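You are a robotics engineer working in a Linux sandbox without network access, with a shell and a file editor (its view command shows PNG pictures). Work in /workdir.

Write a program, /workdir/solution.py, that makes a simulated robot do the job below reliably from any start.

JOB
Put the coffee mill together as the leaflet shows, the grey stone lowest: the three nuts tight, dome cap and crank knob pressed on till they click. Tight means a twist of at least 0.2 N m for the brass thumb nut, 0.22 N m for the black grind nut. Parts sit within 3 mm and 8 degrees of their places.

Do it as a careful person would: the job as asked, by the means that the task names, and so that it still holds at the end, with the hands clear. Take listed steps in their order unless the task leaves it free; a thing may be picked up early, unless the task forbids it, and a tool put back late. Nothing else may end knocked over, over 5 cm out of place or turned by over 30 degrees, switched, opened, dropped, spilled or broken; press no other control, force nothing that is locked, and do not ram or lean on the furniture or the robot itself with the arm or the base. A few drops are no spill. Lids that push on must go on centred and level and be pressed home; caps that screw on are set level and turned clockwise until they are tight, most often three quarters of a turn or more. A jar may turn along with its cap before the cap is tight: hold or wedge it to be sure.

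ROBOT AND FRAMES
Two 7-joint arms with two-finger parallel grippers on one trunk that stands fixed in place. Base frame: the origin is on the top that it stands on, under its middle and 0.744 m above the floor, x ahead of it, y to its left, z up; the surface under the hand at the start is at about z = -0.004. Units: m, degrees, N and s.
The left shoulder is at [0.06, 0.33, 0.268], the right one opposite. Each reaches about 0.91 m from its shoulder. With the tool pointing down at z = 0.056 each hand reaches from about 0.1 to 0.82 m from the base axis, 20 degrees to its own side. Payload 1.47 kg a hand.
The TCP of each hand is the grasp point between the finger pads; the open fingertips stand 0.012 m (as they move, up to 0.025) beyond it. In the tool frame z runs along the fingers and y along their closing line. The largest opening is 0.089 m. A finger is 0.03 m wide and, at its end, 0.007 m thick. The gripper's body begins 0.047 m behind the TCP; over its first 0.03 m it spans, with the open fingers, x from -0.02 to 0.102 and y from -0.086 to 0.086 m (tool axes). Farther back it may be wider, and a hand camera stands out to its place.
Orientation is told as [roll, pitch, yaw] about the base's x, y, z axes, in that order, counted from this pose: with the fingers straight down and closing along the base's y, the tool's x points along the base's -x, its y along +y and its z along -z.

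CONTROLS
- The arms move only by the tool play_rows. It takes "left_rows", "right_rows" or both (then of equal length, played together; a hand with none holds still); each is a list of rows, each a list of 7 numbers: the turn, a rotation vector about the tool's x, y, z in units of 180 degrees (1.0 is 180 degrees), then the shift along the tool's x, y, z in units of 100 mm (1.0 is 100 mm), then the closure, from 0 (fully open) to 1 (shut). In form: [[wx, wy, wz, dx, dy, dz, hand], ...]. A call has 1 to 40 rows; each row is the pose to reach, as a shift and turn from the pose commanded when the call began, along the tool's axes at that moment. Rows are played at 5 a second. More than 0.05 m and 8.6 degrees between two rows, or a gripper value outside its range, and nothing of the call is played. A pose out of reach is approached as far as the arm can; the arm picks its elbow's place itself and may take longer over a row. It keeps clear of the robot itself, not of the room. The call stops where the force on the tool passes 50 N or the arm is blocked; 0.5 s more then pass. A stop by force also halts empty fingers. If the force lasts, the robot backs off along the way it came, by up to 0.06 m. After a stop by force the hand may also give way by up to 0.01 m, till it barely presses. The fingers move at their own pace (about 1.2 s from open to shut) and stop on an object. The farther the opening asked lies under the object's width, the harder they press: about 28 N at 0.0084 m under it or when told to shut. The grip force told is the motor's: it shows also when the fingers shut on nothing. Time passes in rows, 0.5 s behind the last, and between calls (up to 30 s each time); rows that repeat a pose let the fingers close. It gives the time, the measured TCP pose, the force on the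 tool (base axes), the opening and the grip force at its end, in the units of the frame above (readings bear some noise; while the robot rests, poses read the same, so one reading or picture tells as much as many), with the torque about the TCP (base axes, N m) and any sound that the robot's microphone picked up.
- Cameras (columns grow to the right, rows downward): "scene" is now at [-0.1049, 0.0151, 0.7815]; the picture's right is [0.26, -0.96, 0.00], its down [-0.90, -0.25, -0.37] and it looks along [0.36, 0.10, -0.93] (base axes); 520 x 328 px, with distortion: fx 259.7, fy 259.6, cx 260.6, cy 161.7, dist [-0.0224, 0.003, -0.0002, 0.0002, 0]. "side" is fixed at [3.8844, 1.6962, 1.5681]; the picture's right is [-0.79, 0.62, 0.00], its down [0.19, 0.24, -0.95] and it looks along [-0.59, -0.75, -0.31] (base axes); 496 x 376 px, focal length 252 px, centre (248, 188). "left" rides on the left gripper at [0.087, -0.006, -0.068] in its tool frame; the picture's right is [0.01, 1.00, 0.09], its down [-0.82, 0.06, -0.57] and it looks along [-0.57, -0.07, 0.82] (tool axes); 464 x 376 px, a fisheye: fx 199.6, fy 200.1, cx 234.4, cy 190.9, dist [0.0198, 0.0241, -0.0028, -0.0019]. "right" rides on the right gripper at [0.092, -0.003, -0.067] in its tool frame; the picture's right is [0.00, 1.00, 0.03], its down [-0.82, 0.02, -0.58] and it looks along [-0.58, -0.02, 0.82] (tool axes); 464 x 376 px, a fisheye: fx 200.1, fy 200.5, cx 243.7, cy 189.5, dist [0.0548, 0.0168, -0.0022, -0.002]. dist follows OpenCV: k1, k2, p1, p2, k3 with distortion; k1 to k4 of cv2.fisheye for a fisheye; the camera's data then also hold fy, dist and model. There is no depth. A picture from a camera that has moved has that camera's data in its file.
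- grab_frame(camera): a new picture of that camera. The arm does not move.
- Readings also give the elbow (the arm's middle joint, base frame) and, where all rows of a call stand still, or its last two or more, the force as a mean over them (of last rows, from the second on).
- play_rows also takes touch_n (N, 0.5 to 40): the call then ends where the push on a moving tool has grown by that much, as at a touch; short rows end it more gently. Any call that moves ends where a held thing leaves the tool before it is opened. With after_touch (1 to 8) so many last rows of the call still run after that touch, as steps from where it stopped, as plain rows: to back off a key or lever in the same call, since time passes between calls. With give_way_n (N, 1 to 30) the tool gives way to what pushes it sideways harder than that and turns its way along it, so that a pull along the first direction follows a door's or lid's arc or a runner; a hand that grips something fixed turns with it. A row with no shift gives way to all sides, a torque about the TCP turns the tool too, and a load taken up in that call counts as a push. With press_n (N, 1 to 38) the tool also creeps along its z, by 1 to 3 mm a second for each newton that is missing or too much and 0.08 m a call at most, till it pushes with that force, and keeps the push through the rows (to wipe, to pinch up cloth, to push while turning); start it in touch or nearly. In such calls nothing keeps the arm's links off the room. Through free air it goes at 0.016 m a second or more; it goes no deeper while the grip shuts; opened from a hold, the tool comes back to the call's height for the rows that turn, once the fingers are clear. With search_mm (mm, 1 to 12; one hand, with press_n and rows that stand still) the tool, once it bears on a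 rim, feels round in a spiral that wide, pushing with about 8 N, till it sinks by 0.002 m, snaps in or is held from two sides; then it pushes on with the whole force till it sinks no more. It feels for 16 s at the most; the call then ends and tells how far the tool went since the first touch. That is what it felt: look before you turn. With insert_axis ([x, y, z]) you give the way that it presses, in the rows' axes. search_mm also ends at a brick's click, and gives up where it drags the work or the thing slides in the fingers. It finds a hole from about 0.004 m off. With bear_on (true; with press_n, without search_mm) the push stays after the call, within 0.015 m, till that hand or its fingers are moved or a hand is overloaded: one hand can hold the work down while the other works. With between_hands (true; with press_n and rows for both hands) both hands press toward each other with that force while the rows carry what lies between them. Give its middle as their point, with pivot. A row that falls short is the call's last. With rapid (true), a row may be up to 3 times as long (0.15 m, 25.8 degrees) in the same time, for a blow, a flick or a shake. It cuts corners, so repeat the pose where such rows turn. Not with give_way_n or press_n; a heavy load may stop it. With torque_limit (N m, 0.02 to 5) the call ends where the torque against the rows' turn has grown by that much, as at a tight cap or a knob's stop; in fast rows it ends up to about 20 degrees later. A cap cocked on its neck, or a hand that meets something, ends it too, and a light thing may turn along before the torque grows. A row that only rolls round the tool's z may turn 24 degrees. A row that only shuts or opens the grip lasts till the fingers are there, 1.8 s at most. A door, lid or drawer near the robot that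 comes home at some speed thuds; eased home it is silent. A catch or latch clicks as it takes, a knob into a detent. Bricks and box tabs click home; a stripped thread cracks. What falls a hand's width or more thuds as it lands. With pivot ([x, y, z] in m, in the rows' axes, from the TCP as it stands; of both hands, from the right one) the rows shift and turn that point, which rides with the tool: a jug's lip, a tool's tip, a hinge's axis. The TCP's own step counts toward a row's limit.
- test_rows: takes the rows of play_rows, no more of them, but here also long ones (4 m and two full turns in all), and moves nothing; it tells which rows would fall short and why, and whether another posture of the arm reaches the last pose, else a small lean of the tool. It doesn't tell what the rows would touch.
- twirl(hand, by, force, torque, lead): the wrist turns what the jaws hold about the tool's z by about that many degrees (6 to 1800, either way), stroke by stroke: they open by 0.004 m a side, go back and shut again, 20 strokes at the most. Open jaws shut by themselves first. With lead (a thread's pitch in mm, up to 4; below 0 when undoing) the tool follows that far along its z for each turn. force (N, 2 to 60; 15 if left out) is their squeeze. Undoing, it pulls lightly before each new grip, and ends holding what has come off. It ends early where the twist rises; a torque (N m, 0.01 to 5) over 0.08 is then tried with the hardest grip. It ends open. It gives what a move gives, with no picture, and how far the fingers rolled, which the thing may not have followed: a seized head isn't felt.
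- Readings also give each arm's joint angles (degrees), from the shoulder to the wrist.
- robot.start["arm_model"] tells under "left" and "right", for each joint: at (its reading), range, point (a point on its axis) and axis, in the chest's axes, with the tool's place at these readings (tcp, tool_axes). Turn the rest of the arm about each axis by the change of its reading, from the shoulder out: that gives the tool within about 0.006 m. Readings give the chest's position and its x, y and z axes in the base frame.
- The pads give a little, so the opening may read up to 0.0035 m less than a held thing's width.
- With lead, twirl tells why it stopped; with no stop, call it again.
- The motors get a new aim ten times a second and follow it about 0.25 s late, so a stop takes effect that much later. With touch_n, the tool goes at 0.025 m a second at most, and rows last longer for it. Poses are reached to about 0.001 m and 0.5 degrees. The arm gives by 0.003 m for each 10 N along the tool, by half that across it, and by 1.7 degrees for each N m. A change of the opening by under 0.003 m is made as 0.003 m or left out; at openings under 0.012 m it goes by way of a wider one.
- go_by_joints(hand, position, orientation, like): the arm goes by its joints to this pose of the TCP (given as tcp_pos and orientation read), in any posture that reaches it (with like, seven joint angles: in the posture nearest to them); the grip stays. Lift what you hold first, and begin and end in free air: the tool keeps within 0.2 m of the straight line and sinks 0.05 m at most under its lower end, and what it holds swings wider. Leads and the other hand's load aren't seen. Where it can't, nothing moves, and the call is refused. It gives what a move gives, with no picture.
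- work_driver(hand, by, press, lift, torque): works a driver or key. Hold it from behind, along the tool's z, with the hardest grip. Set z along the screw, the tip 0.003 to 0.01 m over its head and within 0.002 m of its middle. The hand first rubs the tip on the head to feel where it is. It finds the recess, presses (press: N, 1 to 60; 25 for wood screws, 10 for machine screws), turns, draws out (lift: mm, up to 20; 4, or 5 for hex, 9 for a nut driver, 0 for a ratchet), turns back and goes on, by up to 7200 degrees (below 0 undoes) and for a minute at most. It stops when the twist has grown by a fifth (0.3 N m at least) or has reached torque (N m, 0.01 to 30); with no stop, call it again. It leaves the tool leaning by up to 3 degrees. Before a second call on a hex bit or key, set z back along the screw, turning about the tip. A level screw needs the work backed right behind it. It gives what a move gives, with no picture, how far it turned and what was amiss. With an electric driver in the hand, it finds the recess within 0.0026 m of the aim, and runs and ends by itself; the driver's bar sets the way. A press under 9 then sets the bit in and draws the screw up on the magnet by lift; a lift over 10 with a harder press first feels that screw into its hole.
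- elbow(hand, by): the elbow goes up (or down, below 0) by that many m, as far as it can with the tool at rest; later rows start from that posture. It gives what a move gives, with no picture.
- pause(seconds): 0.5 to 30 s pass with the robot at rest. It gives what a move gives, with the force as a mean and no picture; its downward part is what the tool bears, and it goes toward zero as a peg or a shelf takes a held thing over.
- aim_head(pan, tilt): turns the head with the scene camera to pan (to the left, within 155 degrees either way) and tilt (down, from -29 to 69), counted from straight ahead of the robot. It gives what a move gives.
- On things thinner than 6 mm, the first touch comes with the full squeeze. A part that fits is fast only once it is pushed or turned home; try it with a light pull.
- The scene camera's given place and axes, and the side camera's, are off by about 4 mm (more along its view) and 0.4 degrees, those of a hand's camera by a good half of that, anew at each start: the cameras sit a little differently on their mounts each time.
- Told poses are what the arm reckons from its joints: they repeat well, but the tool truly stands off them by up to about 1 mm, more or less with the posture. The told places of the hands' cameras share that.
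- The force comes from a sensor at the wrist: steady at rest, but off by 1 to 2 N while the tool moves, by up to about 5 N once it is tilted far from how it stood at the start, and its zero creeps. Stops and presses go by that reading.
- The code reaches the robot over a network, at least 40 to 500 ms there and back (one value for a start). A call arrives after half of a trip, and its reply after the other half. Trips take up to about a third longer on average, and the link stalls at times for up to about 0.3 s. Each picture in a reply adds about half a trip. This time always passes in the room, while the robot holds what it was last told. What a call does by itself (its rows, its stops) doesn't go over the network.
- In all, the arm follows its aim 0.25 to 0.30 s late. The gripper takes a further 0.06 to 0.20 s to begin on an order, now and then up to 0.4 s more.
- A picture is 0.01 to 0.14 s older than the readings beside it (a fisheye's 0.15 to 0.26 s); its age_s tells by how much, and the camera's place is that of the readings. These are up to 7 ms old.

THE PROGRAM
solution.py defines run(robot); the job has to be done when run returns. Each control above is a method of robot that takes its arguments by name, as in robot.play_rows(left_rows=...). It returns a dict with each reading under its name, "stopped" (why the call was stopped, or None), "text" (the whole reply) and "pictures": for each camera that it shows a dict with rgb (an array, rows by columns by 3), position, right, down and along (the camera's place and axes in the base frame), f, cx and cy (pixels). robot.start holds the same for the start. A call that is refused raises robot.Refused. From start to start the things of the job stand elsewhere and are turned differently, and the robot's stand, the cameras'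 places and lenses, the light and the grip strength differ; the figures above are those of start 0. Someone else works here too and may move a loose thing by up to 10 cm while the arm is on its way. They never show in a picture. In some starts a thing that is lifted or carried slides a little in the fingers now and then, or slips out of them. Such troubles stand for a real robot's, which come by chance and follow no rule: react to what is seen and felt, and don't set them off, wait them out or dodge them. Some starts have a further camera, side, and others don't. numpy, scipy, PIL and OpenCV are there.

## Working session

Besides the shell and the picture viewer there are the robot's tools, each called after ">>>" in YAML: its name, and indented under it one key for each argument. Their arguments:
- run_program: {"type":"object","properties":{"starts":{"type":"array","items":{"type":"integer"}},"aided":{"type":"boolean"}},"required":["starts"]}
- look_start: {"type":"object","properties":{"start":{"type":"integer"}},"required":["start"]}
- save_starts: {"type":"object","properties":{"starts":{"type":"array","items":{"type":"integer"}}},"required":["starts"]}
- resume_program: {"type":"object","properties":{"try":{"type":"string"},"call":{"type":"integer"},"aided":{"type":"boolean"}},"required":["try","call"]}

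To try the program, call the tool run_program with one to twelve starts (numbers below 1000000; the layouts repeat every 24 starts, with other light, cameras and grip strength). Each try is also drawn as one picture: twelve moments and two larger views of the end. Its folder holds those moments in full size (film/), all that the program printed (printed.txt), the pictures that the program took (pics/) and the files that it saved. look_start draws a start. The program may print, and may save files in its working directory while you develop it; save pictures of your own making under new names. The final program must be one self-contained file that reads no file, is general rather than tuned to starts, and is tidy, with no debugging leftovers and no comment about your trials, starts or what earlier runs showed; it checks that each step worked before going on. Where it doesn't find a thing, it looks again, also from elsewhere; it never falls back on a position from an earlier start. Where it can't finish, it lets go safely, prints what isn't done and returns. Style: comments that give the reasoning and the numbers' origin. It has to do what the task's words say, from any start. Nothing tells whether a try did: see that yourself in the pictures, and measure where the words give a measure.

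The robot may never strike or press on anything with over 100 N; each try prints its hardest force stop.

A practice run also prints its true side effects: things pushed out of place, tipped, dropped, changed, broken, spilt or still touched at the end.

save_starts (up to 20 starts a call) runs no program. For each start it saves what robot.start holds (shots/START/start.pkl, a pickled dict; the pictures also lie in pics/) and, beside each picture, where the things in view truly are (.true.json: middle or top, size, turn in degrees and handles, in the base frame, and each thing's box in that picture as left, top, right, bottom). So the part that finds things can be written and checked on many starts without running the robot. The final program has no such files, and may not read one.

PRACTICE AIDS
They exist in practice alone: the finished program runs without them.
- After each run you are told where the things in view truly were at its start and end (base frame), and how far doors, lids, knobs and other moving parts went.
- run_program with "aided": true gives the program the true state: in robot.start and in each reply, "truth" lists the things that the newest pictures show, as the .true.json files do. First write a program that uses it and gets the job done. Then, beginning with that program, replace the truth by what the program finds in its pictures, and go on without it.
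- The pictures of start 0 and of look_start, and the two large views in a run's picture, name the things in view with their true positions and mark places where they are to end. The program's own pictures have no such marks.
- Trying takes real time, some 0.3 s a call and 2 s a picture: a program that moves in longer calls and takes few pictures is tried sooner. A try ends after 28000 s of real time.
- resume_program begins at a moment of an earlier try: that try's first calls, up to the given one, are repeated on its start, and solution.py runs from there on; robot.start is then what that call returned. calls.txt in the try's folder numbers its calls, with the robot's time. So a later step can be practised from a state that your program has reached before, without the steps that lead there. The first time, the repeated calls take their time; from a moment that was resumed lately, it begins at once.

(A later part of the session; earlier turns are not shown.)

```bash
cd /workdir; python3 -m pip list 2>/dev/null | head -50; which gcc g++ cc clang; python3 --version; grep -h -o '{"name": "leaflet"[^}]*}' shots/13/pics/*.true.json;  cat shots/13/pics/000_scene.true.json; python3 -c "
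import pickle
for i in range(24):
    s=pickle.load(open(f'shots/{i}/start.pkl','rb'))
    p=s['pictures']['scene']
    print(i,s['left_tcp_pos'],s['right_tcp_pos'],s['left_joint angles'],s['right_joint angles'],s['head pan, tilt'],p['position'],p['f'], s['pictures']['left']['f'])
"
```

```text
Python 3.13.15
{"name": "leaflet", "centre": [0.685, 0.098, 0.123], "size": [0.403, 0.185, 0.254], "yaw": -81.0, "tilt": 0, "foot_top_z": [-0.004, 0.25], "box": [79, 183, 263, 333]}
{"name": "leaflet", "centre": [0.685, 0.098, 0.123], "size": [0.403, 0.185, 0.254], "yaw": -81.0, "tilt": 0, "foot_top_z": [-0.004, 0.25], "box": [218, 170, 434, 337]}
{"name": "leaflet", "centre": [0.685, 0.098, 0.123], "size": [0.403, 0.185, 0.254], "yaw": -81.0, "tilt": 0, "foot_top_z": [-0.004, 0.25], "box": [199, 36, 310, 119]}
{"time_s": 0.0, "things": [{"name": "grounds drawer", "centre": [0.449, 0.181, 0.012], "size": [0.056, 0.096, 0.033], "yaw": 174.0, "tilt": 0, "foot_top_z": [-0.004, 0.029], "box": [219, 131, 247, 148]}, {"name": "grey bed stone", "centre": [0.362, 0.251, 0.004], "size": [0.048, 0.048, 0.016], "yaw": 77.0, "tilt": 0, "foot_top_z": [-0.004, 0.012], "box": [203, 153, 217, 166]}, {"name": "white runner stone", "centre": [0.251, 0.25, 0.004], "size": [0.048, 0.048, 0.016], "yaw": -66.0, "tilt": 0, "foot_top_z": [-0.004, 0.012], "box": [196, 181, 212, 195]}, {"name": "square drive sleeve", "centre": [0.242, -0.075, 0.042], "size": [0.012, 0.012, 0.077], "yaw": 142.0, "tilt": 0, "foot_top_z": [0.004, 0.081], "box": [296, 184, 303, 198]}, {"name": "stone casing", "centre": [0.406, 0.327, 0.014], "size": [0.057, 0.057, 0.036], "yaw": -112.0, "tilt": 0, "foot_top_z": [-0.004, 0.032], "box": [183, 138, 201, 156]}, {"name": "copper hopper", "centre": [0.548, 0.433, 0.014], "size": [0.159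, 0.057, 0.036], "yaw": -83.0, "tilt": 0, "foot_top_z": [-0.004, 0.032], "box": [154, 108, 195, 125]}, {"name": "feed worm", "centre": [0.379, 0.443, 0.02], "size": [0.021, 0.021, 0.048], "yaw": 173.0, "tilt": 0, "foot_top_z": [-0.004, 0.044], "box": [152, 145, 163, 157]}, {"name": "mill crank", "centre": [0.291, 0.379, 0.006], "size": [0.119, 0.03, 0.021], "yaw": -77.0, "tilt": 0, "foot_top_z": [-0.004, 0.017], "box": [152, 170, 188, 181]}, {"name": "thrust washer", "centre": [0.224, -0.138, 0.013], "size": [0.024, 0.024, 0.003], "yaw": -83.0, "tilt": 0, "foot_top_z": [0.012, 0.015], "box": [314, 197, 321, 205]}, {"name": "red spacer", "centre": [0.219, 0.16, 0.002], "size": [0.016, 0.016, 0.012], "yaw": -18.0, "tilt": 0, "foot_top_z": [-0.004, 0.008], "box": [226, 195, 231, 201]}, {"name": "brass thumb nut", "centre": [0.38, -0.213, 0.003], "size": [0.025, 0.025, 0.015], "yaw": 147.0, "tilt": 0, "foot_top_z": [-0.004, 0.011], "box": [333, 159, 340, 167]}, {"name": "brass thumb nut", "centre": [0.448, -0.195, 0.003], "size": [0.025, 0.025, 0.015], "yaw": 64.0, "tilt": 0, "foot_top_z": [-0.004, 0.011], "box": [327, 144, 334, 151]}, {"name": "black grind nut", "centre": [0.398, -0.304, 0.002], "size": [0.036, 0.036, 0.013], "yaw": -38.0, "tilt": 0, "foot_top_z": [-0.004, 0.009], "box": [356, 156, 366, 165]}, {"name": "dome cap", "centre": [0.609, -0.18, 0.004], "size": [0.016, 0.016, 0.016], "yaw": -12.0, "tilt": 0, "foot_top_z": [-0.004, 0.012]}, {"name": "crank knob", "centre": [0.46, -0.083, 0.009], "size": [0.028, 0.028, 0.038], "yaw": -127.0, "tilt": 78, "foot_top_z": [-0.009, 0.026], "box": [296, 138, 306, 147]}, {"name": "leaflet", "centre": [0.685, 0.098, 0.123], "size": [0.403, 0.185, 0.254], "yaw": -81.0, "tilt": 0, "foot_top_z": [-0.004, 0.25], "box": [199, 36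, 310, 119]}]}0 [0.3857, 0.2563, 0.3374] [0.3196, -0.0249, 0.3662] [73.5, -42.4, -41.1, 123.8, -26.3, 90.6, -139.5] [112.7, -25.6, -48.9, 108.8, -19.0, 88.7, -112.9] [15.3, 68.2] [-0.1049  0.0151  0.7815] 259.7 199.6
1 [0.3881, 0.4866, 0.4018] [0.463, 0.0152, 0.3536] [-57.0, -22.7, 23.6, 108.4, 8.9, 92.6, 145.5] [32.0, 11.1, 10.0, 82.8, -2.0, 86.2, -138.1] [26.3, 60.2] [-0.0998  0.0297  0.7903] 206.7 211.0
2 [0.3886, 0.5016, 0.3914] [0.3908, 0.018, 0.4025] [-64.3, -22.7, 27.9, 109.3, 10.4, 91.0, 142.0] [41.1, 2.4, 5.6, 85.3, -0.3, 92.2, -133.3] [18.5, 61.8] [-0.0983  0.0207  0.7884] 264.0 216.7
3 [0.3262, 0.2167, 0.3755] [0.3777, -0.1033, 0.3837] [64.0, -41.2, -25.2, 123.4, -16.4, 94.8, -137.0] [48.5, -16.4, -10.7, 107.9, -3.0, 88.2, -141.7] [5.2, 61.2] [-0.0944  0.0059  0.7892] 214.9 204.8
4 [0.3471, 0.4482, 0.3485] [0.3905, 0.03, 0.3186] [-50.7, -35.2, 19.7, 126.4, 11.4, 87.2, 145.2] [43.3, 1.8, 4.3, 100.0, -0.2, 78.2, -132.4] [31.7, 61.9] [-0.1047  0.0341  0.7883] 280.2 210.4
5 [0.3916, -0.0018, 0.3826] [0.3854, -0.5124, 0.3345] [40.7, -0.8, 4.3, 92.4, 0.1, 88.4, -135.0] [-62.6, -23.6, 26.8, 119.7, 10.5, 81.6, 140.7] [2.4, 65.1] [-0.0989  0.0026  0.7848] 244.2 220.5
6 [0.4034, 0.3732, 0.3916] [0.463, -0.0083, 0.3806] [79.4, -53.0, -46.4, 110.0, -37.6, 108.0, -146.3] [27.8, 9.1, 12.3, 81.0, -1.9, 90.1, -140.0] [18.8, 58.0] [-0.0943  0.0224  0.7929] 268.3 194.5
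7 [0.3892, 0.519, 0.3586] [0.3906, 0.0274, 0.3374] [-60.5, -21.1, 24.5, 114.3, 8.6, 85.1, 141.8] [29.8, 1.7, 17.8, 97.1, -0.6, 81.3, -132.3] [27.4, 61.5] [-0.1018  0.0302  0.7887] 255.2 201.6
8 [0.3733, 0.1189, 0.4234] [0.3271, -0.3309, 0.3566] [44.6, -16.7, -8.4, 101.6, -2.4, 94.9, -143.6] [65.8, -57.9, -34.5, 127.9, -29.3, 102.9, -141.4] [17.8, 68.1] [-0.1056  0.0174  0.7817] 215.1 198.2
9 [0.3424, 0.3123, 0.3503] [0.4628, 0.0152, 0.3482] [64.9, -52.8, -35.1, 127.8, -27.6, 98.4, -142.4] [31.7, 11.0, 10.3, 83.8, -2.0, 85.3, -138.0] [7.7, 62.4] [-0.0961  0.0087  0.7877] 275.3 195.6
10 [0.4365, 0.462, 0.3688] [0.3269, -0.3299, 0.3569] [-67.5, -20.1, 39.0, 108.8, 12.5, 87.3, 149.1] [70.2, -60.2, -35.3, 127.4, -31.3, 105.1, -138.2] [16.8, 67.0] [-0.1038  0.017   0.7828] 231.1 211.0
11 [0.3453, 0.3081, 0.3866] [0.5499, -0.3308, 0.3575] [52.4, -43.5, -28.1, 121.3, -19.2, 98.1, -151.5] [108.3, -36.9, -79.8, 90.4, -36.5, 95.6, -153.2] [12.5, 62.8] [-0.0976  0.0138  0.7872] 211.2 197.9
12 [0.3505, 0.5357, 0.3663] [0.3909, 0.0278, 0.3573] [-47.5, -23.5, 9.4, 116.8, 3.7, 86.4, 140.8] [43.2, 1.9, 4.1, 93.5, -0.2, 84.4, -132.7] [9.2, 58.4] [-0.0918  0.011   0.7924] 254.1 192.8
13 [0.3749, 0.2716, 0.3337] [0.4609, -0.0366, 0.3395] [61.9, -41.1, -35.2, 127.0, -22.3, 88.5, -145.6] [27.6, 3.7, 9.0, 94.3, -0.6, 82.0, -143.4] [3.8, 58.3] [-0.0909  0.0046  0.7925] 247.4 221.4
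14 [0.3643, 0.1437, 0.3599] [0.3683, -0.1323, 0.3659] [67.2, -26.8, -27.0, 117.6, -11.8, 86.8, -136.6] [57.2, -22.7, -19.1, 115.2, -7.3, 86.4, -140.0] [24.7, 61.1] [-0.1     0.0276  0.7892] 248.5 194.9
15 [0.331, 0.2091, 0.41] [0.3782, -0.0992, 0.3884] [71.4, -39.3, -28.0, 115.3, -17.6, 100.2, -134.2] [49.5, -15.7, -11.2, 106.4, -3.0, 88.9, -141.3] [10.8, 61.8] [-0.096   0.0122  0.7885] 284.3 210.4
16 [0.3636, 0.5276, 0.3691] [0.3194, 0.0251, 0.368] [-45.2, -22.2, 9.4, 115.3, 3.6, 86.7, 143.3] [45.9, -7.1, 7.3, 101.7, 0.9, 85.4, -126.9] [3.1, 63.3] [-0.0967  0.0034  0.7866] 216.9 209.7
17 [0.4048, 0.4654, 0.415] [0.391, -0.0246, 0.404] [-59.2, -21.8, 28.3, 104.5, 10.2, 94.7, 148.2] [37.9, -3.6, 4.6, 91.9, 0.3, 91.6, -137.5] [8.0, 58.5] [-0.0916  0.0096  0.7923] 277.8 205.7
18 [0.3065, 0.2441, 0.4043] [0.462, -0.0271, 0.3931] [54.5, -43.1, -19.5, 120.9, -13.4, 100.3, -142.4] [23.6, 7.1, 14.9, 81.5, -1.8, 91.7, -141.7] [20.7, 59.7] [-0.0967  0.0239  0.7909] 240.0 202.3
19 [0.3663, 0.2837, 0.3415] [0.4615, -0.0307, 0.3637] [47.9, -38.4, -27.1, 127.4, -16.3, 87.9, -153.2] [27.1, 5.2, 10.3, 88.6, -0.9, 86.3, -142.6] [18.1, 62.6] [-0.0991  0.02    0.7874] 269.5 191.5
20 [0.3346, 0.3196, 0.402] [0.4617, -0.0244, 0.3893] [53.5, -45.5, -28.0, 119.2, -20.0, 102.0, -151.3] [27.9, 7.1, 10.3, 82.0, -1.3, 91.1, -141.9] [16.1, 59.9] [-0.0949  0.0188  0.7898] 279.4 208.6
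21 [0.309, 0.2403, 0.4144] [0.3709, -0.1236, 0.3838] [65.4, -44.4, -24.3, 118.0, -17.1, 103.1, -136.5] [57.3, -20.7, -18.6, 110.7, -6.5, 88.9, -140.1] [28.4, 66.2] [-0.1076  0.0283  0.7836] 235.2 214.9
22 [0.3186, 0.2272, 0.3689] [0.3821, -0.0825, 0.3426] [62.1, -43.6, -24.4, 126.0, -16.6, 94.8, -137.5] [42.3, -14.2, -4.1, 112.9, -0.9, 81.2, -141.6] [5.6, 62.4] [-0.0958  0.0062  0.7877] 195.2 224.0
23 [0.3915, 0.0029, 0.4295] [0.3736, -0.3608, 0.3918] [40.6, 1.1, 4.1, 82.3, -0.1, 96.6, -135.3] [72.2, -52.5, -41.2, 114.8, -33.0, 106.7, -146.4] [10.5, 67.4] [-0.1028  0.0107  0.7824] 207.5 205.4which: no gcc in (/usr/local/sbin:/usr/local/bin:/usr/sbin:/usr/bin:/sbin:/bin)
which: no g++ in (/usr/local/sbin:/usr/local/bin:/usr/sbin:/usr/bin:/sbin:/bin)
which: no cc in (/usr/local/sbin:/usr/local/bin:/usr/sbin:/usr/bin:/sbin:/bin)
which: no clang in (/usr/local/sbin:/usr/local/bin:/usr/sbin:/usr/bin:/sbin:/bin)
```

>>> look_start:
  start: 13

```text
clock: 0.0
left_tcp_pos: [0.3749, 0.2716, 0.3337]
left_orientation: [-0.1, -0.1, 0.0]
left_wrist_force: [0.0, 0.0, 0.0]
left_ft_torque: [0.0, 0.0, 0.0]
left_opening: 0.0888
left_grip_force: 0.0
left_joint angles: [61.9, -41.1, -35.2, 127.0, -22.3, 88.5, -145.6]
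left_elbow: [0.0109, 0.486, 0.517]
right_tcp_pos: [0.4609, -0.0366, 0.3395]
right_orientation: [0.0, 0.0, 0.0]
right_wrist_force: [0.0, 0.0, 0.0]
right_ft_torque: [0.0, 0.0, 0.0]
right_opening: 0.0888
right_grip_force: 0.0
right_joint angles: [27.6, 3.7, 9.0, 94.3, -0.6, 82.0, -143.4]
right_elbow: [0.1192, -0.29, 0.557]
chest position: [0.0001, -0.0, 0.2679]
chest axes: [[1.0, -0.0005, 0.0], [0.0005, 1.0, 0.0], [0.0, 0.0, 1.0]]
head pan, tilt: [3.8, 58.3]
pictures: runs/003_start13/pics/000_scene.png, runs/003_start13/pics/000_right.png, runs/003_start13/pics/000_left.png
```

View /workdir/runs/003_start13/pics/000_right.png

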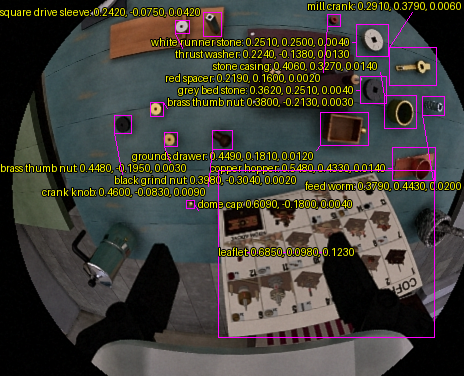

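```bash
cd /workdir; python3 -c "
import pkgutil; print([m.name for m in pkgutil.iter_modules() if 'site-packages' in str(m.module_finder)])"
```

```text
['OpenGL', 'PIL', 'absl', 'etils', 'fsspec', 'glfw', 'importlib_resources', 'mujoco', 'numpy', 'scipy', 'typing_extensions', 'zipp']
```

```bash
cd /workdir; cat > lib0.py <<'E'
import numpy as np, cv2, pickle, os, time
from scipy.spatial.transform import Rotation as Rot
R0=np.diag([-1.,1.,-1.])
def ori2R(o): return Rot.from_euler('xyz',o,degrees=True).as_matrix()@R0
def R2ori(R): return Rot.from_matrix(R@R0.T).as_euler('xyz',degrees=True)
def Rz(a): return Rot.from_euler('z',a,degrees=True).as_matrix()
class Bot:
    def __init__(s,robot):
        s.r=robot; s.last=robot.start; s.grip={'left':0.,'right':0.}; s.shots=[]
        s.cam={}
        for h in ('left','right'):
            s.grip[h]=0. if robot.start[h+'_opening']>0.085 else (1. if robot.start[h+'_grip_force']>5 else 1-robot.start[h+'_opening']/0.0888)
            p=robot.start['pictures'].get(h)
            if p is None: p=robot.grab_frame(camera=h)['pictures'][h]
            P,R=s.pose(h)
            s.cam[h]=(R.T@(p['position']-P),R.T@np.array([p['right'],p['down'],p['along']]).T)
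    def pose(s,h): return np.array(s.last[h+'_tcp_pos']),ori2R(s.last[h+'_orientation'])
    def upd(s,r):
        s.last={**s.last,**r}; return r
    def rows(s,h,pos,R,grip=None,step=0.04,ang=8,hold=0):
        P,Rc=s.pose(h)
        if R is None: R=Rc
        d=Rc.T@(np.array(pos)-P); w=Rot.from_matrix(Rc.T@R).as_rotvec(degrees=True)
        n=int(max(1,np.ceil(np.linalg.norm(d)/step),np.ceil(np.linalg.norm(w)/ang)))
        if grip is not None: s.grip[h]=grip
        return [[*(w*k/n/180),*(d*k/n*10),s.grip[h]] for k in list(range(1,n+1))+[n]*hold]
    def move(s,h,pos,R=None,grip=None,step=0.04,ang=8,hold=0,**kw):
        while True:
            rows=s.rows(h,pos,R,grip,step,ang,hold)
            r=s.upd(s.r.play_rows(**{h+'_rows':[[float(x) for x in q] for q in rows[:40]]},**kw))
            if len(rows)<=40 or r['stopped']: break
        P,Rc=s.pose(h)
        if r['stopped'] or np.linalg.norm(P-pos)>0.003: print('move',h,np.round(pos,4),'->',P,r['stopped'])
        return r
    def cam_to(s,h,C,R):
        """tool orientation R, camera at C"""
        return s.move(h,np.array(C)-R@s.cam[h][0],R)
    def shot(s,h,tag=''):
        r=s.r.grab_frame(camera=h); p=dict(r['pictures'][h]); p['tag']=tag; p['cam']=h
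        if h in s.cam: p['tcp'],p['R']=s.pose(h); p['opening']=s.last[h+'_opening']
        p['truth']=r.get('truth')
        s.shots.append(p); return p
    def save(s,name='shots.pkl'): pickle.dump(s.shots,open(name,'wb'))
def project(p,X):
    X=np.asarray(X,float)-p['position']
    x,y,z=X@p['right'],X@p['down'],X@p['along']
    k=p.get('dist',[0]*5)
    if p.get('model')=='fisheye':
        r=np.hypot(x,y)+1e-12; t=np.arctan2(r,z); t2=t*t
        g=t*(1+t2*(k[0]+t2*(k[1]+t2*(k[2]+t2*k[3]))))/r
        g=np.where(t<1.45,g,1e6); u,v=x*g,y*g
    else:
        z=np.maximum(z,1e-3); a,b=x/z,y/z; r2=a*a+b*b
        g=1+r2*(k[0]+r2*(k[1]+r2*k[4]))
        u=a*g+2*k[2]*a*b+k[3]*(r2+2*a*a); v=b*g+k[2]*(r2+2*b*b)+2*k[3]*a*b
    return np.stack([p['f']*u+p['cx'],p.get('fy',p['f'])*v+p['cy']],-1)
def virt(p,target,half,n=600,up=(0,0,1),interp=cv2.INTER_CUBIC):
    """pinhole re-view of picture p centred on target, half = half width in m at the target"""
    a=np.array(target)-p['position']; a/=np.linalg.norm(a)
    r=np.cross(a,up); r/=np.linalg.norm(r); d=np.cross(a,r)
    g=np.linspace(-half,half,n)
    uv=project(p,np.array(target)+g[None,:,None]*r+g[:,None,None]*d).astype(np.float32)
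    return cv2.remap(p['rgb'],uv[...,0],uv[...,1],interp)
def plane(p,O,ex,ey,w,h,res,interp=cv2.INTER_CUBIC):
    a=np.arange(-w/2,w/2,res); b=np.arange(-h/2,h/2,res)
    uv=project(p,np.array(O)+a[None,:,None]*np.array(ex)+b[:,None,None]*np.array(ey)).astype(np.float32)
    return cv2.remap(p['rgb'],uv[...,0],uv[...,1],interp)
def wr(n,im): cv2.imwrite(n,np.ascontiguousarray(np.asarray(im)[...,::-1]))
def tile(ims,c):
    ims=list(ims)
    while len(ims)%c: ims.append(np.zeros_like(ims[0]))
    return np.vstack([np.hstack(ims[i:i+c]) for i in range(0,len(ims),c)])
E
cat > solution.py <<'E'
import sys,os; sys.path.insert(0,'/workdir')
from lib0 import *
def run(robot):
    print(os.getcwd(), [a for a in dir(robot) if not a.startswith('_')])
    b=Bot(robot)
    print(robot.start.get('truth'))
    r=b.move('left',[0.3,0.55,0.36])
    print(r['text']); print({k:(v if k!='pictures' else list(v)) for k,v in r.items() if k not in('text','truth')})
    ex=np.array([0.156,-0.988,0]); ey=np.array([0.988,0.156,0]); F=np.array([0.594,0.084,-0.004])
    up=ey*np.sin(np.radians(20))+np.array([0,0,np.cos(np.radians(20))]); n=np.cross(ex,up)
    print(n)
    R=Rz(9)@ori2R([0,-35,0])
    b.move('right',[0.42,0.0,0.3],R)
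    b.cam_to('right',F+up*0.2+n*0.25,R); b.shot('right','far')
    for v,us in ((0.2,(0.13,0.065,0,-0.065,-0.13)),(0.125,(-0.13,-0.065,0,0.065,0.13)),(0.06,(0.13,0.065,0,-0.065,-0.13))):
        for u in us:
            r=b.cam_to('right',F+up*v+ex*u+n*0.15,R); print(r['right_joint angles']); b.shot('right',f'{v} {u}')
    b.move('right',b.pose('right')[0]+[0,0,0.15])
    b.save()
E
```

```text
(no output)
```

>>> run_program:
  starts: [13]
  aided: true

```text
start 13: the program ran to its end; ended at 29 s after 35 calls; force stops 0; side effects: none; picture: runs/004_start13/film.png
truly, at the start (base frame, m): grounds drawer middle [0.449, 0.181, 0.012], turned 174.0 degrees; grey bed stone middle [0.362, 0.251, 0.004], turned 77.0 degrees; white runner stone middle [0.251, 0.25, 0.004], turned -66.0 degrees; square drive sleeve middle [0.242, -0.075, 0.042], turned 142.0 degrees; stone casing middle [0.406, 0.327, 0.014], turned -112.0 degrees; copper hopper middle [0.548, 0.433, 0.014], turned -83.0 degrees; feed worm middle [0.379, 0.443, 0.02], turned 173.0 degrees; mill crank middle [0.291, 0.379, 0.006], turned -77.0 degrees; thrust washer middle [0.224, -0.138, 0.013], turned -83.0 degrees; red spacer middle [0.219, 0.16, 0.002], turned -18.0 degrees; brass thumb nut middle [0.38, -0.213, 0.003], turned 147.0 degrees; brass thumb nut middle [0.448, -0.195, 0.003], turned 64.0 degrees; black grind nut middle [0.398, -0.304, 0.002], turned -38.0 degrees; dome cap middle [0.609, -0.18, 0.004], turned -12.0 degrees; crank knob middle [0.46, -0.083, 0.009], turned -127.0 degrees; leaflet middle [0.685, 0.098, 0.123], turned -81.0 degrees
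truly, at the end (base frame, m): grounds drawer middle [0.449, 0.181, 0.012], turned 174.0 degrees; grey bed stone middle [0.362, 0.251, 0.004], turned 77.0 degrees; white runner stone middle [0.251, 0.25, 0.004], turned -66.0 degrees; square drive sleeve middle [0.242, -0.075, 0.042], turned 142.0 degrees; stone casing middle [0.406, 0.327, 0.014], turned -112.0 degrees; copper hopper middle [0.548, 0.433, 0.014], turned -83.0 degrees; feed worm middle [0.379, 0.443, 0.02], turned 173.0 degrees; mill crank middle [0.291, 0.379, 0.006], turned -77.0 degrees; thrust washer middle [0.224, -0.138, 0.013], turned -83.0 degrees; red spacer middle [0.219, 0.16, 0.002], turned -18.0 degrees; brass thumb nut middle [0.38, -0.213, 0.003], turned 147.0 degrees; brass thumb nut middle [0.448, -0.195, 0.003], turned 64.0 degrees; black grind nut middle [0.398, -0.304, 0.002], turned -38.0 degrees; dome cap middle [0.609, -0.18, 0.004], turned -12.0 degrees; crank knob middle [0.46, -0.083, 0.009], turned -127.0 degrees; leaflet middle [0.685, 0.098, 0.123], turned -81.0 degrees
98, 0.123], 'size': [0.403, 0.185, 0.254], 'yaw': -81.0, 'tilt': 0, 'foot_top_z': [-0.004, 0.25]}]
clock: 3.0
left_tcp_pos: [0.3001, 0.5501, 0.3599]
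left_orientation: [0.0, -0.1, 0.0]
left_wrist_force: [0.3, 0.0, -0.1]
left_ft_torque: [0.01, 0.04, -0.01]
left_opening: 0.0888
left_grip_force: 0.0
left_joint angles: [57.2, -72.1, -42.9, 116.6, -47.8, 118.9, -166.9]
left_elbow: [-0.0551, 0.5741, 0.395]
right_tcp_pos: [0.4609, -0.0363, 0.3392]
right_orientation: [0.0, 0.0, 0.0]
right_wrist_force: [0.2, 0.0, 0.1]
right_ft_torque: [-0.01, 0.03, 0.0]
right_opening: 0.0888
right_grip_force: 0.0
right_joint angles: [27.6, 3.7, 9.0, 94.4, -0.6, 82.0, -143.3]
right_elbow: [0.1192, -0.29, 0.557]
left joints allow a turn about the tool's z of: [30.0, -360.0]
chest position: [0.0001, -0.0, 0.2679]
chest axes: [[1.0, 0.0, 0.0], [0.0, 1.0, 0.0], [0.0, 0.0, 1.0]]
head pan, tilt: [3.8, 58.3]
{'stopped': None, 'clock': 3.0, 'left_tcp_pos': [0.3001, 0.5501, 0.3599], 'left_orientation': [0.0, -0.1, 0.0], 'left_wrist_force': [0.3, 0.0, -0.1], 'left_ft_torque': [0.01, 0.04, -0.01], 'left_opening': 0.0888, 'left_grip_force': 0.0, 'left_joint angles': [57.2, -72.1, -42.9, 116.6, -47.8, 118.9, -166.9], 'left_elbow': [-0.0551, 0.5741, 0.395], 'right_tcp_pos': [0.4609, -0.0363, 0.3392], 'right_orientation': [0.0, 0.0, 0.0], 'right_wrist_force': [0.2, 0.0, 0.1], 'right_ft_torque': [-0.01, 0.03, 0.0], 'right_opening': 0.0888, 'right_grip_force': 0.0, 'right_joint angles': [27.6, 3.7, 9.0, 94.4, -0.6, 82.0, -143.3], 'right_elbow': [0.1192, -0.29, 0.557], "left joints allow a turn about the tool's z of": [30.0, -360.0], 'chest position': [0.0001, -0.0, 0.2679], 'chest axes': [[1.0, 0.0, 0.0], [0.0, 1.0, 0.0], [0.0, 0.0, 1.0]], 'head pan, tilt': [3.8, 58.3], 'pictures': []}
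[-0.92841631 -0.14659205  0.34218431]
[13.1, 18.0, 15.2, 107.1, -34.9, 25.7, -135.1]
[20.5, 22.5, 14.6, 100.1, -39.9, 30.7, -126.4]
[27.0, 28.5, 15.2, 90.8, -41.9, 36.8, -121.9]
[33.9, 36.4, 15.3, 78.2, -43.0, 44.0, -119.3]
[41.1, 46.6, 15.4, 61.0, -42.7, 52.6, -119.4]
[41.9, 45.2, 12.6, 73.9, -47.9, 42.6, -109.2]
[35.7, 36.5, 12.1, 88.2, -49.4, 35.6, -109.4]
[29.7, 29.9, 11.3, 99.1, -50.5, 28.8, -110.8]
[22.8, 24.6, 11.1, 107.9, -49.7, 22.3, -115.0]
[16.2, 20.6, 10.2, 114.4, -49.5, 16.8, -120.0]
[25.8, 24.7, -1.6, 117.5, -65.3, 9.2, -102.2]
[30.3, 28.1, 1.8, 111.5, -62.1, 15.5, -99.9]
[34.8, 32.7, 4.9, 103.7, -58.8, 22.3, -99.2]
[39.2, 39.0, 7.9, 93.2, -55.4, 29.9, -100.1]
[44.0, 46.6, 9.5, 80.5, -53.1, 36.5, -100.6]
```

```bash
cd /workdir; ls runs/004_start13 runs/004_start13/*/; head -c 700 runs/004_start13/printed.txt; head -5 runs/004_start13/calls.txt; python3 -c "
from lib0 import *
S=pickle.load(open('runs/004_start13/shots.pkl','rb'))
wr('v/a.png',tile([cv2.resize(p['rgb'][::-1,::-1],None,fx=1.7,fy=1.7,interpolation=cv2.INTER_CUBIC) for p in [S[0],S[2],S[8],S[14]]],2))
"
```

```text
runs/004_start13:
calls.txt
film
film.png
pics
printed.txt
shots.pkl
solution.py

runs/004_start13/film/:
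00_0s.png
01_6s.png
02_6s.png
03_12s.png
04_12s.png
05_17s.png
06_17s.png
07_22s.png
08_22s.png
09_27s.png
10_27s.png
11_29s.png

runs/004_start13/pics/:
000_left.json
000_left.png
000_right.json
000_right.png
000_scene.json
000_scene.png
005_right.json
005_right.png
007_right.json
007_right.png
009_right.json
009_right.png
011_right.json
011_right.png
014_right.json
014_right.png
016_right.json
016_right.png
018_right.json
018_right.png
020_right.json
020_right.png
023_right.json
023_right.png
025_right.json
025_right.png
027_right.json
027_right.png
030_right.json
030_right.png
032_right.json
032_right.png
034_right.json
034_right.png
036_right.json
036_right.png
039_right.json
039_right.png
/workdir/runs/004_start13 ['Refused', 'start']
[{'name': 'grounds drawer', 'centre': [0.449, 0.181, 0.012], 'size': [0.056, 0.096, 0.033], 'yaw': 174.0, 'tilt': 0, 'foot_top_z': [-0.004, 0.029]}, {'name': 'grey bed stone', 'centre': [0.362, 0.251, 0.004], 'size': [0.048, 0.048, 0.016], 'yaw': 77.0, 'tilt': 0, 'foot_top_z': [-0.004, 0.012]}, {'name': 'white runner stone', 'centre': [0.251, 0.25, 0.004], 'size': [0.048, 0.048, 0.016], 'yaw': -66.0, 'tilt': 0, 'foot_top_z': [-0.004, 0.012]}, {'name': 'square drive sleeve', 'centre': [0.242, -0.075, 0.042], 'size': [0.012, 0.012, 0.077], 'yaw': 142.0, 'tilt': 0, 'foot_top_z': [0.004, 0.081]}, {'name': 'stone casing', 'centre': [0.406, 0.327, 0.01 3.0 s play_rows
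2 4.6 s play_rows
3 6.1 s play_rows
4 6.2 s grab_frame
5 7.9 s play_rows
```

View /workdir/v/a.png

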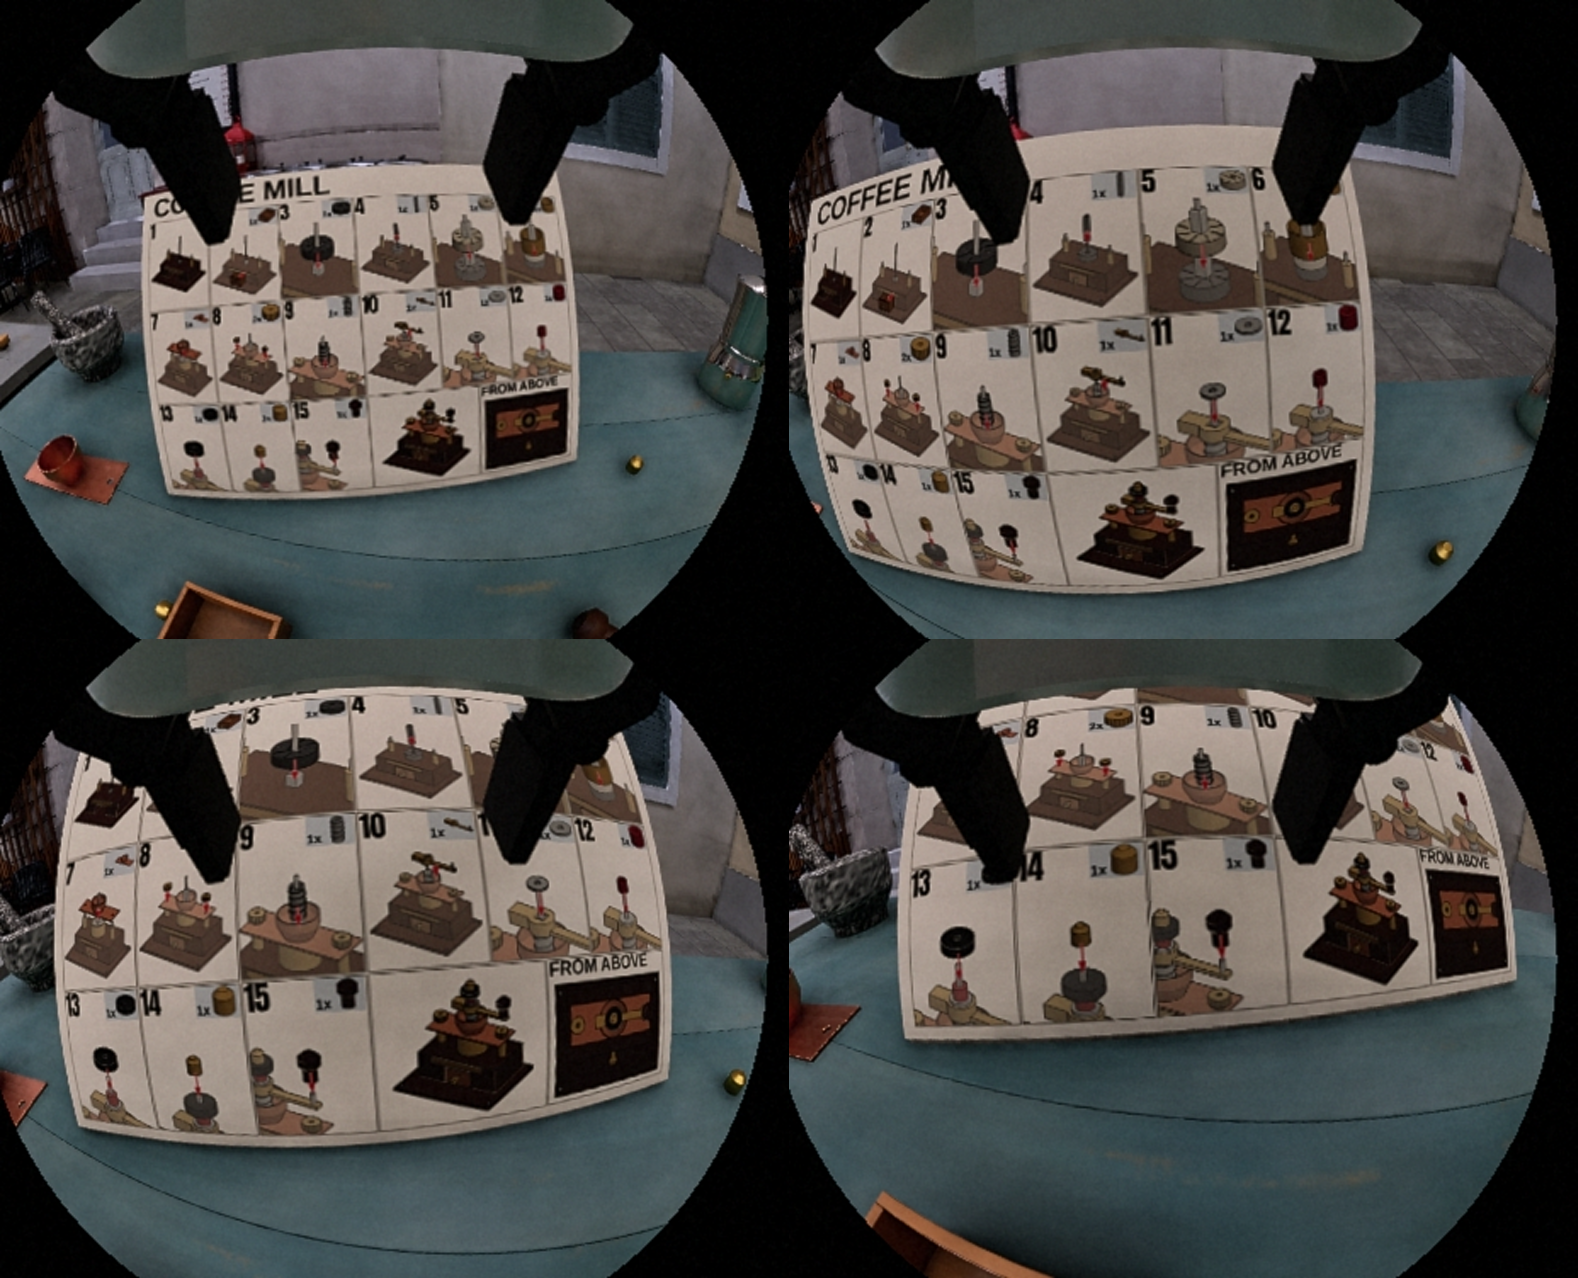

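View /workdir/runs/004_start13/film.png

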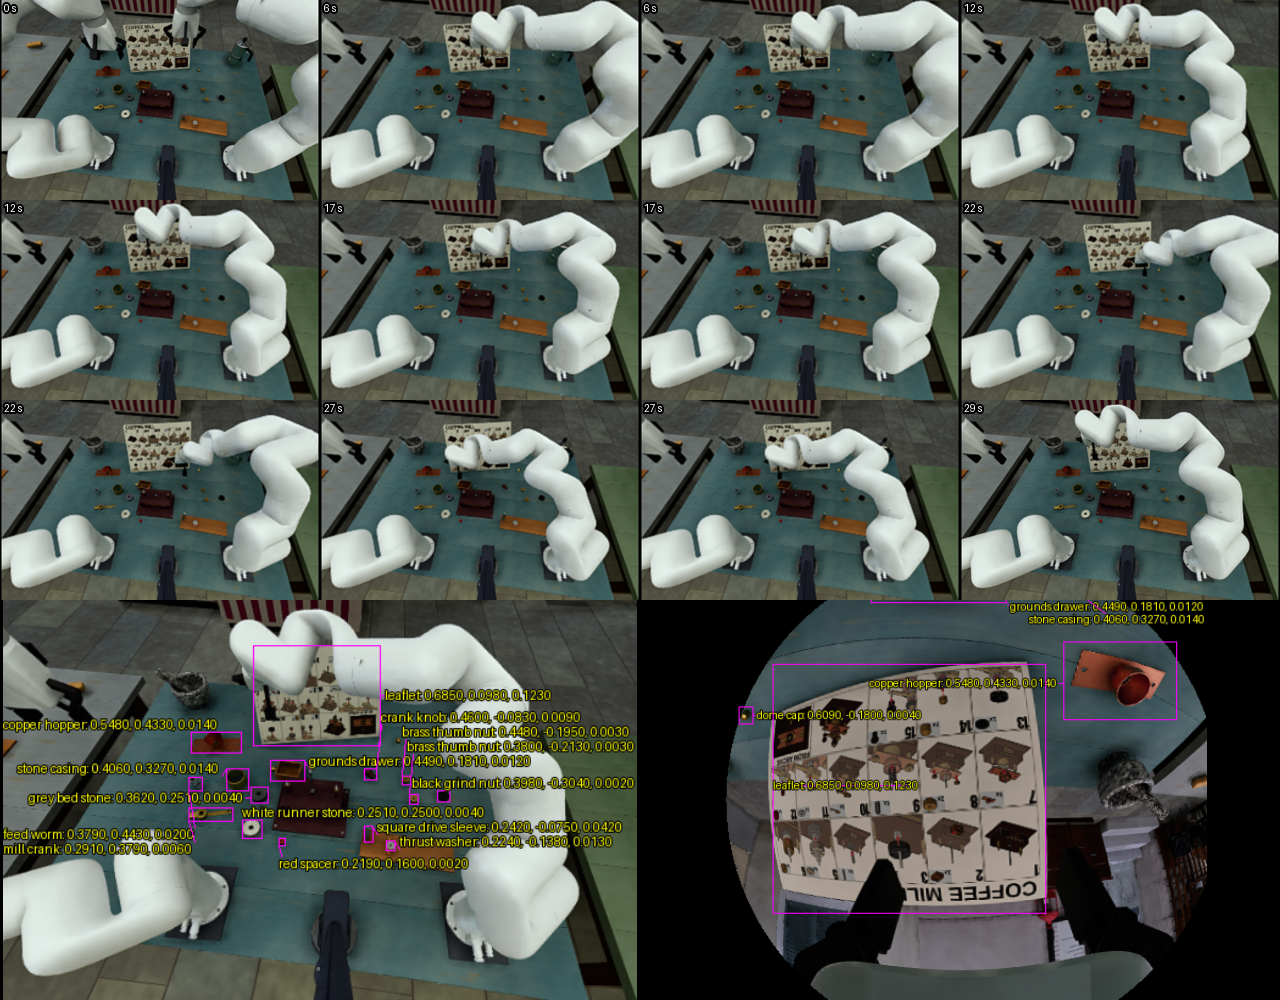

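```bash
cd /workdir; cat > t1.py <<'E'
from lib0 import *
from scipy.optimize import minimize
S=pickle.load(open('runs/004_start13/shots.pkl','rb'))[1:]
def frame(q):
    yaw,tilt,d=q
    ey=np.array([np.cos(np.radians(yaw)),np.sin(np.radians(yaw)),0]); ex=np.array([ey[1],-ey[0],0])
    up=ey*np.sin(np.radians(tilt))+np.array([0,0,np.cos(np.radians(tilt))]); O=np.array([0.639,0.091,0.123])+d*ey*0.001
    return O,ex,-up
med=np.median([p['rgb'].mean(2) for p in S],0); mx=np.max([p['rgb'].mean(2) for p in S],0)
mask=cv2.erode((mx>45).astype(np.uint8),np.ones((7,7))).astype(np.float32); mask[320:]=0
def cost(q):
    O,ex,ey=frame(q)
    I=np.array([plane({**p,'rgb':cv2.GaussianBlur(p['rgb'].mean(2),(0,0),1.5)},O,ex,ey,.36,.2,.002,1) for p in S]); M=np.array([plane({**p,'rgb':mask},O,ex,ey,.36,.2,.002,1) for p in S])
    m=(I*M).sum(0)/(M.sum(0)+1e-6); return (abs(I-m)*M).sum()/M.sum()
r=minimize(cost,[9,20,0],method='Nelder-Mead',options=dict(initial_simplex=np.array([[9,20,0],[11,20,0],[9,24,0],[9,20,8.]]),maxfev=120)); print(r.x,r.fun)
O,ex,ey=frame(r.x); res=0.00015; W,H=.41,.27
a=np.arange(-W/2,W/2,res); b=np.arange(-H/2,H/2,res)
acc=0;ws=0
for p in S:
    d=p['position']-O; u,v=d@ex,d@ey
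    w=np.exp(-((a[None]-u)**2+(b[:,None]-v)**2)/2/0.04**2).astype(np.float32)*plane({**p,'rgb':mask},O,ex,ey,W,H,res,1)+1e-12
    acc=acc+plane(p,O,ex,ey,W,H,res)*w[...,None]; ws=ws+w
im=acc/ws[...,None]; im=im+1.2*(im-cv2.GaussianBlur(im,(0,0),5))
im=(np.clip(im/200,0,1)**0.65*255).astype(np.uint8)
wr('v/leaf.png',im); print(im.shape)
wr('v/a.png',im[150:,:1400]); wr('v/b.png',im[150:,1330:])
E
python3 t1.py
```

```text
[ 9.51335861 29.96130812 21.95994884] 8.65831907476465
(1801, 2734, 3)
```

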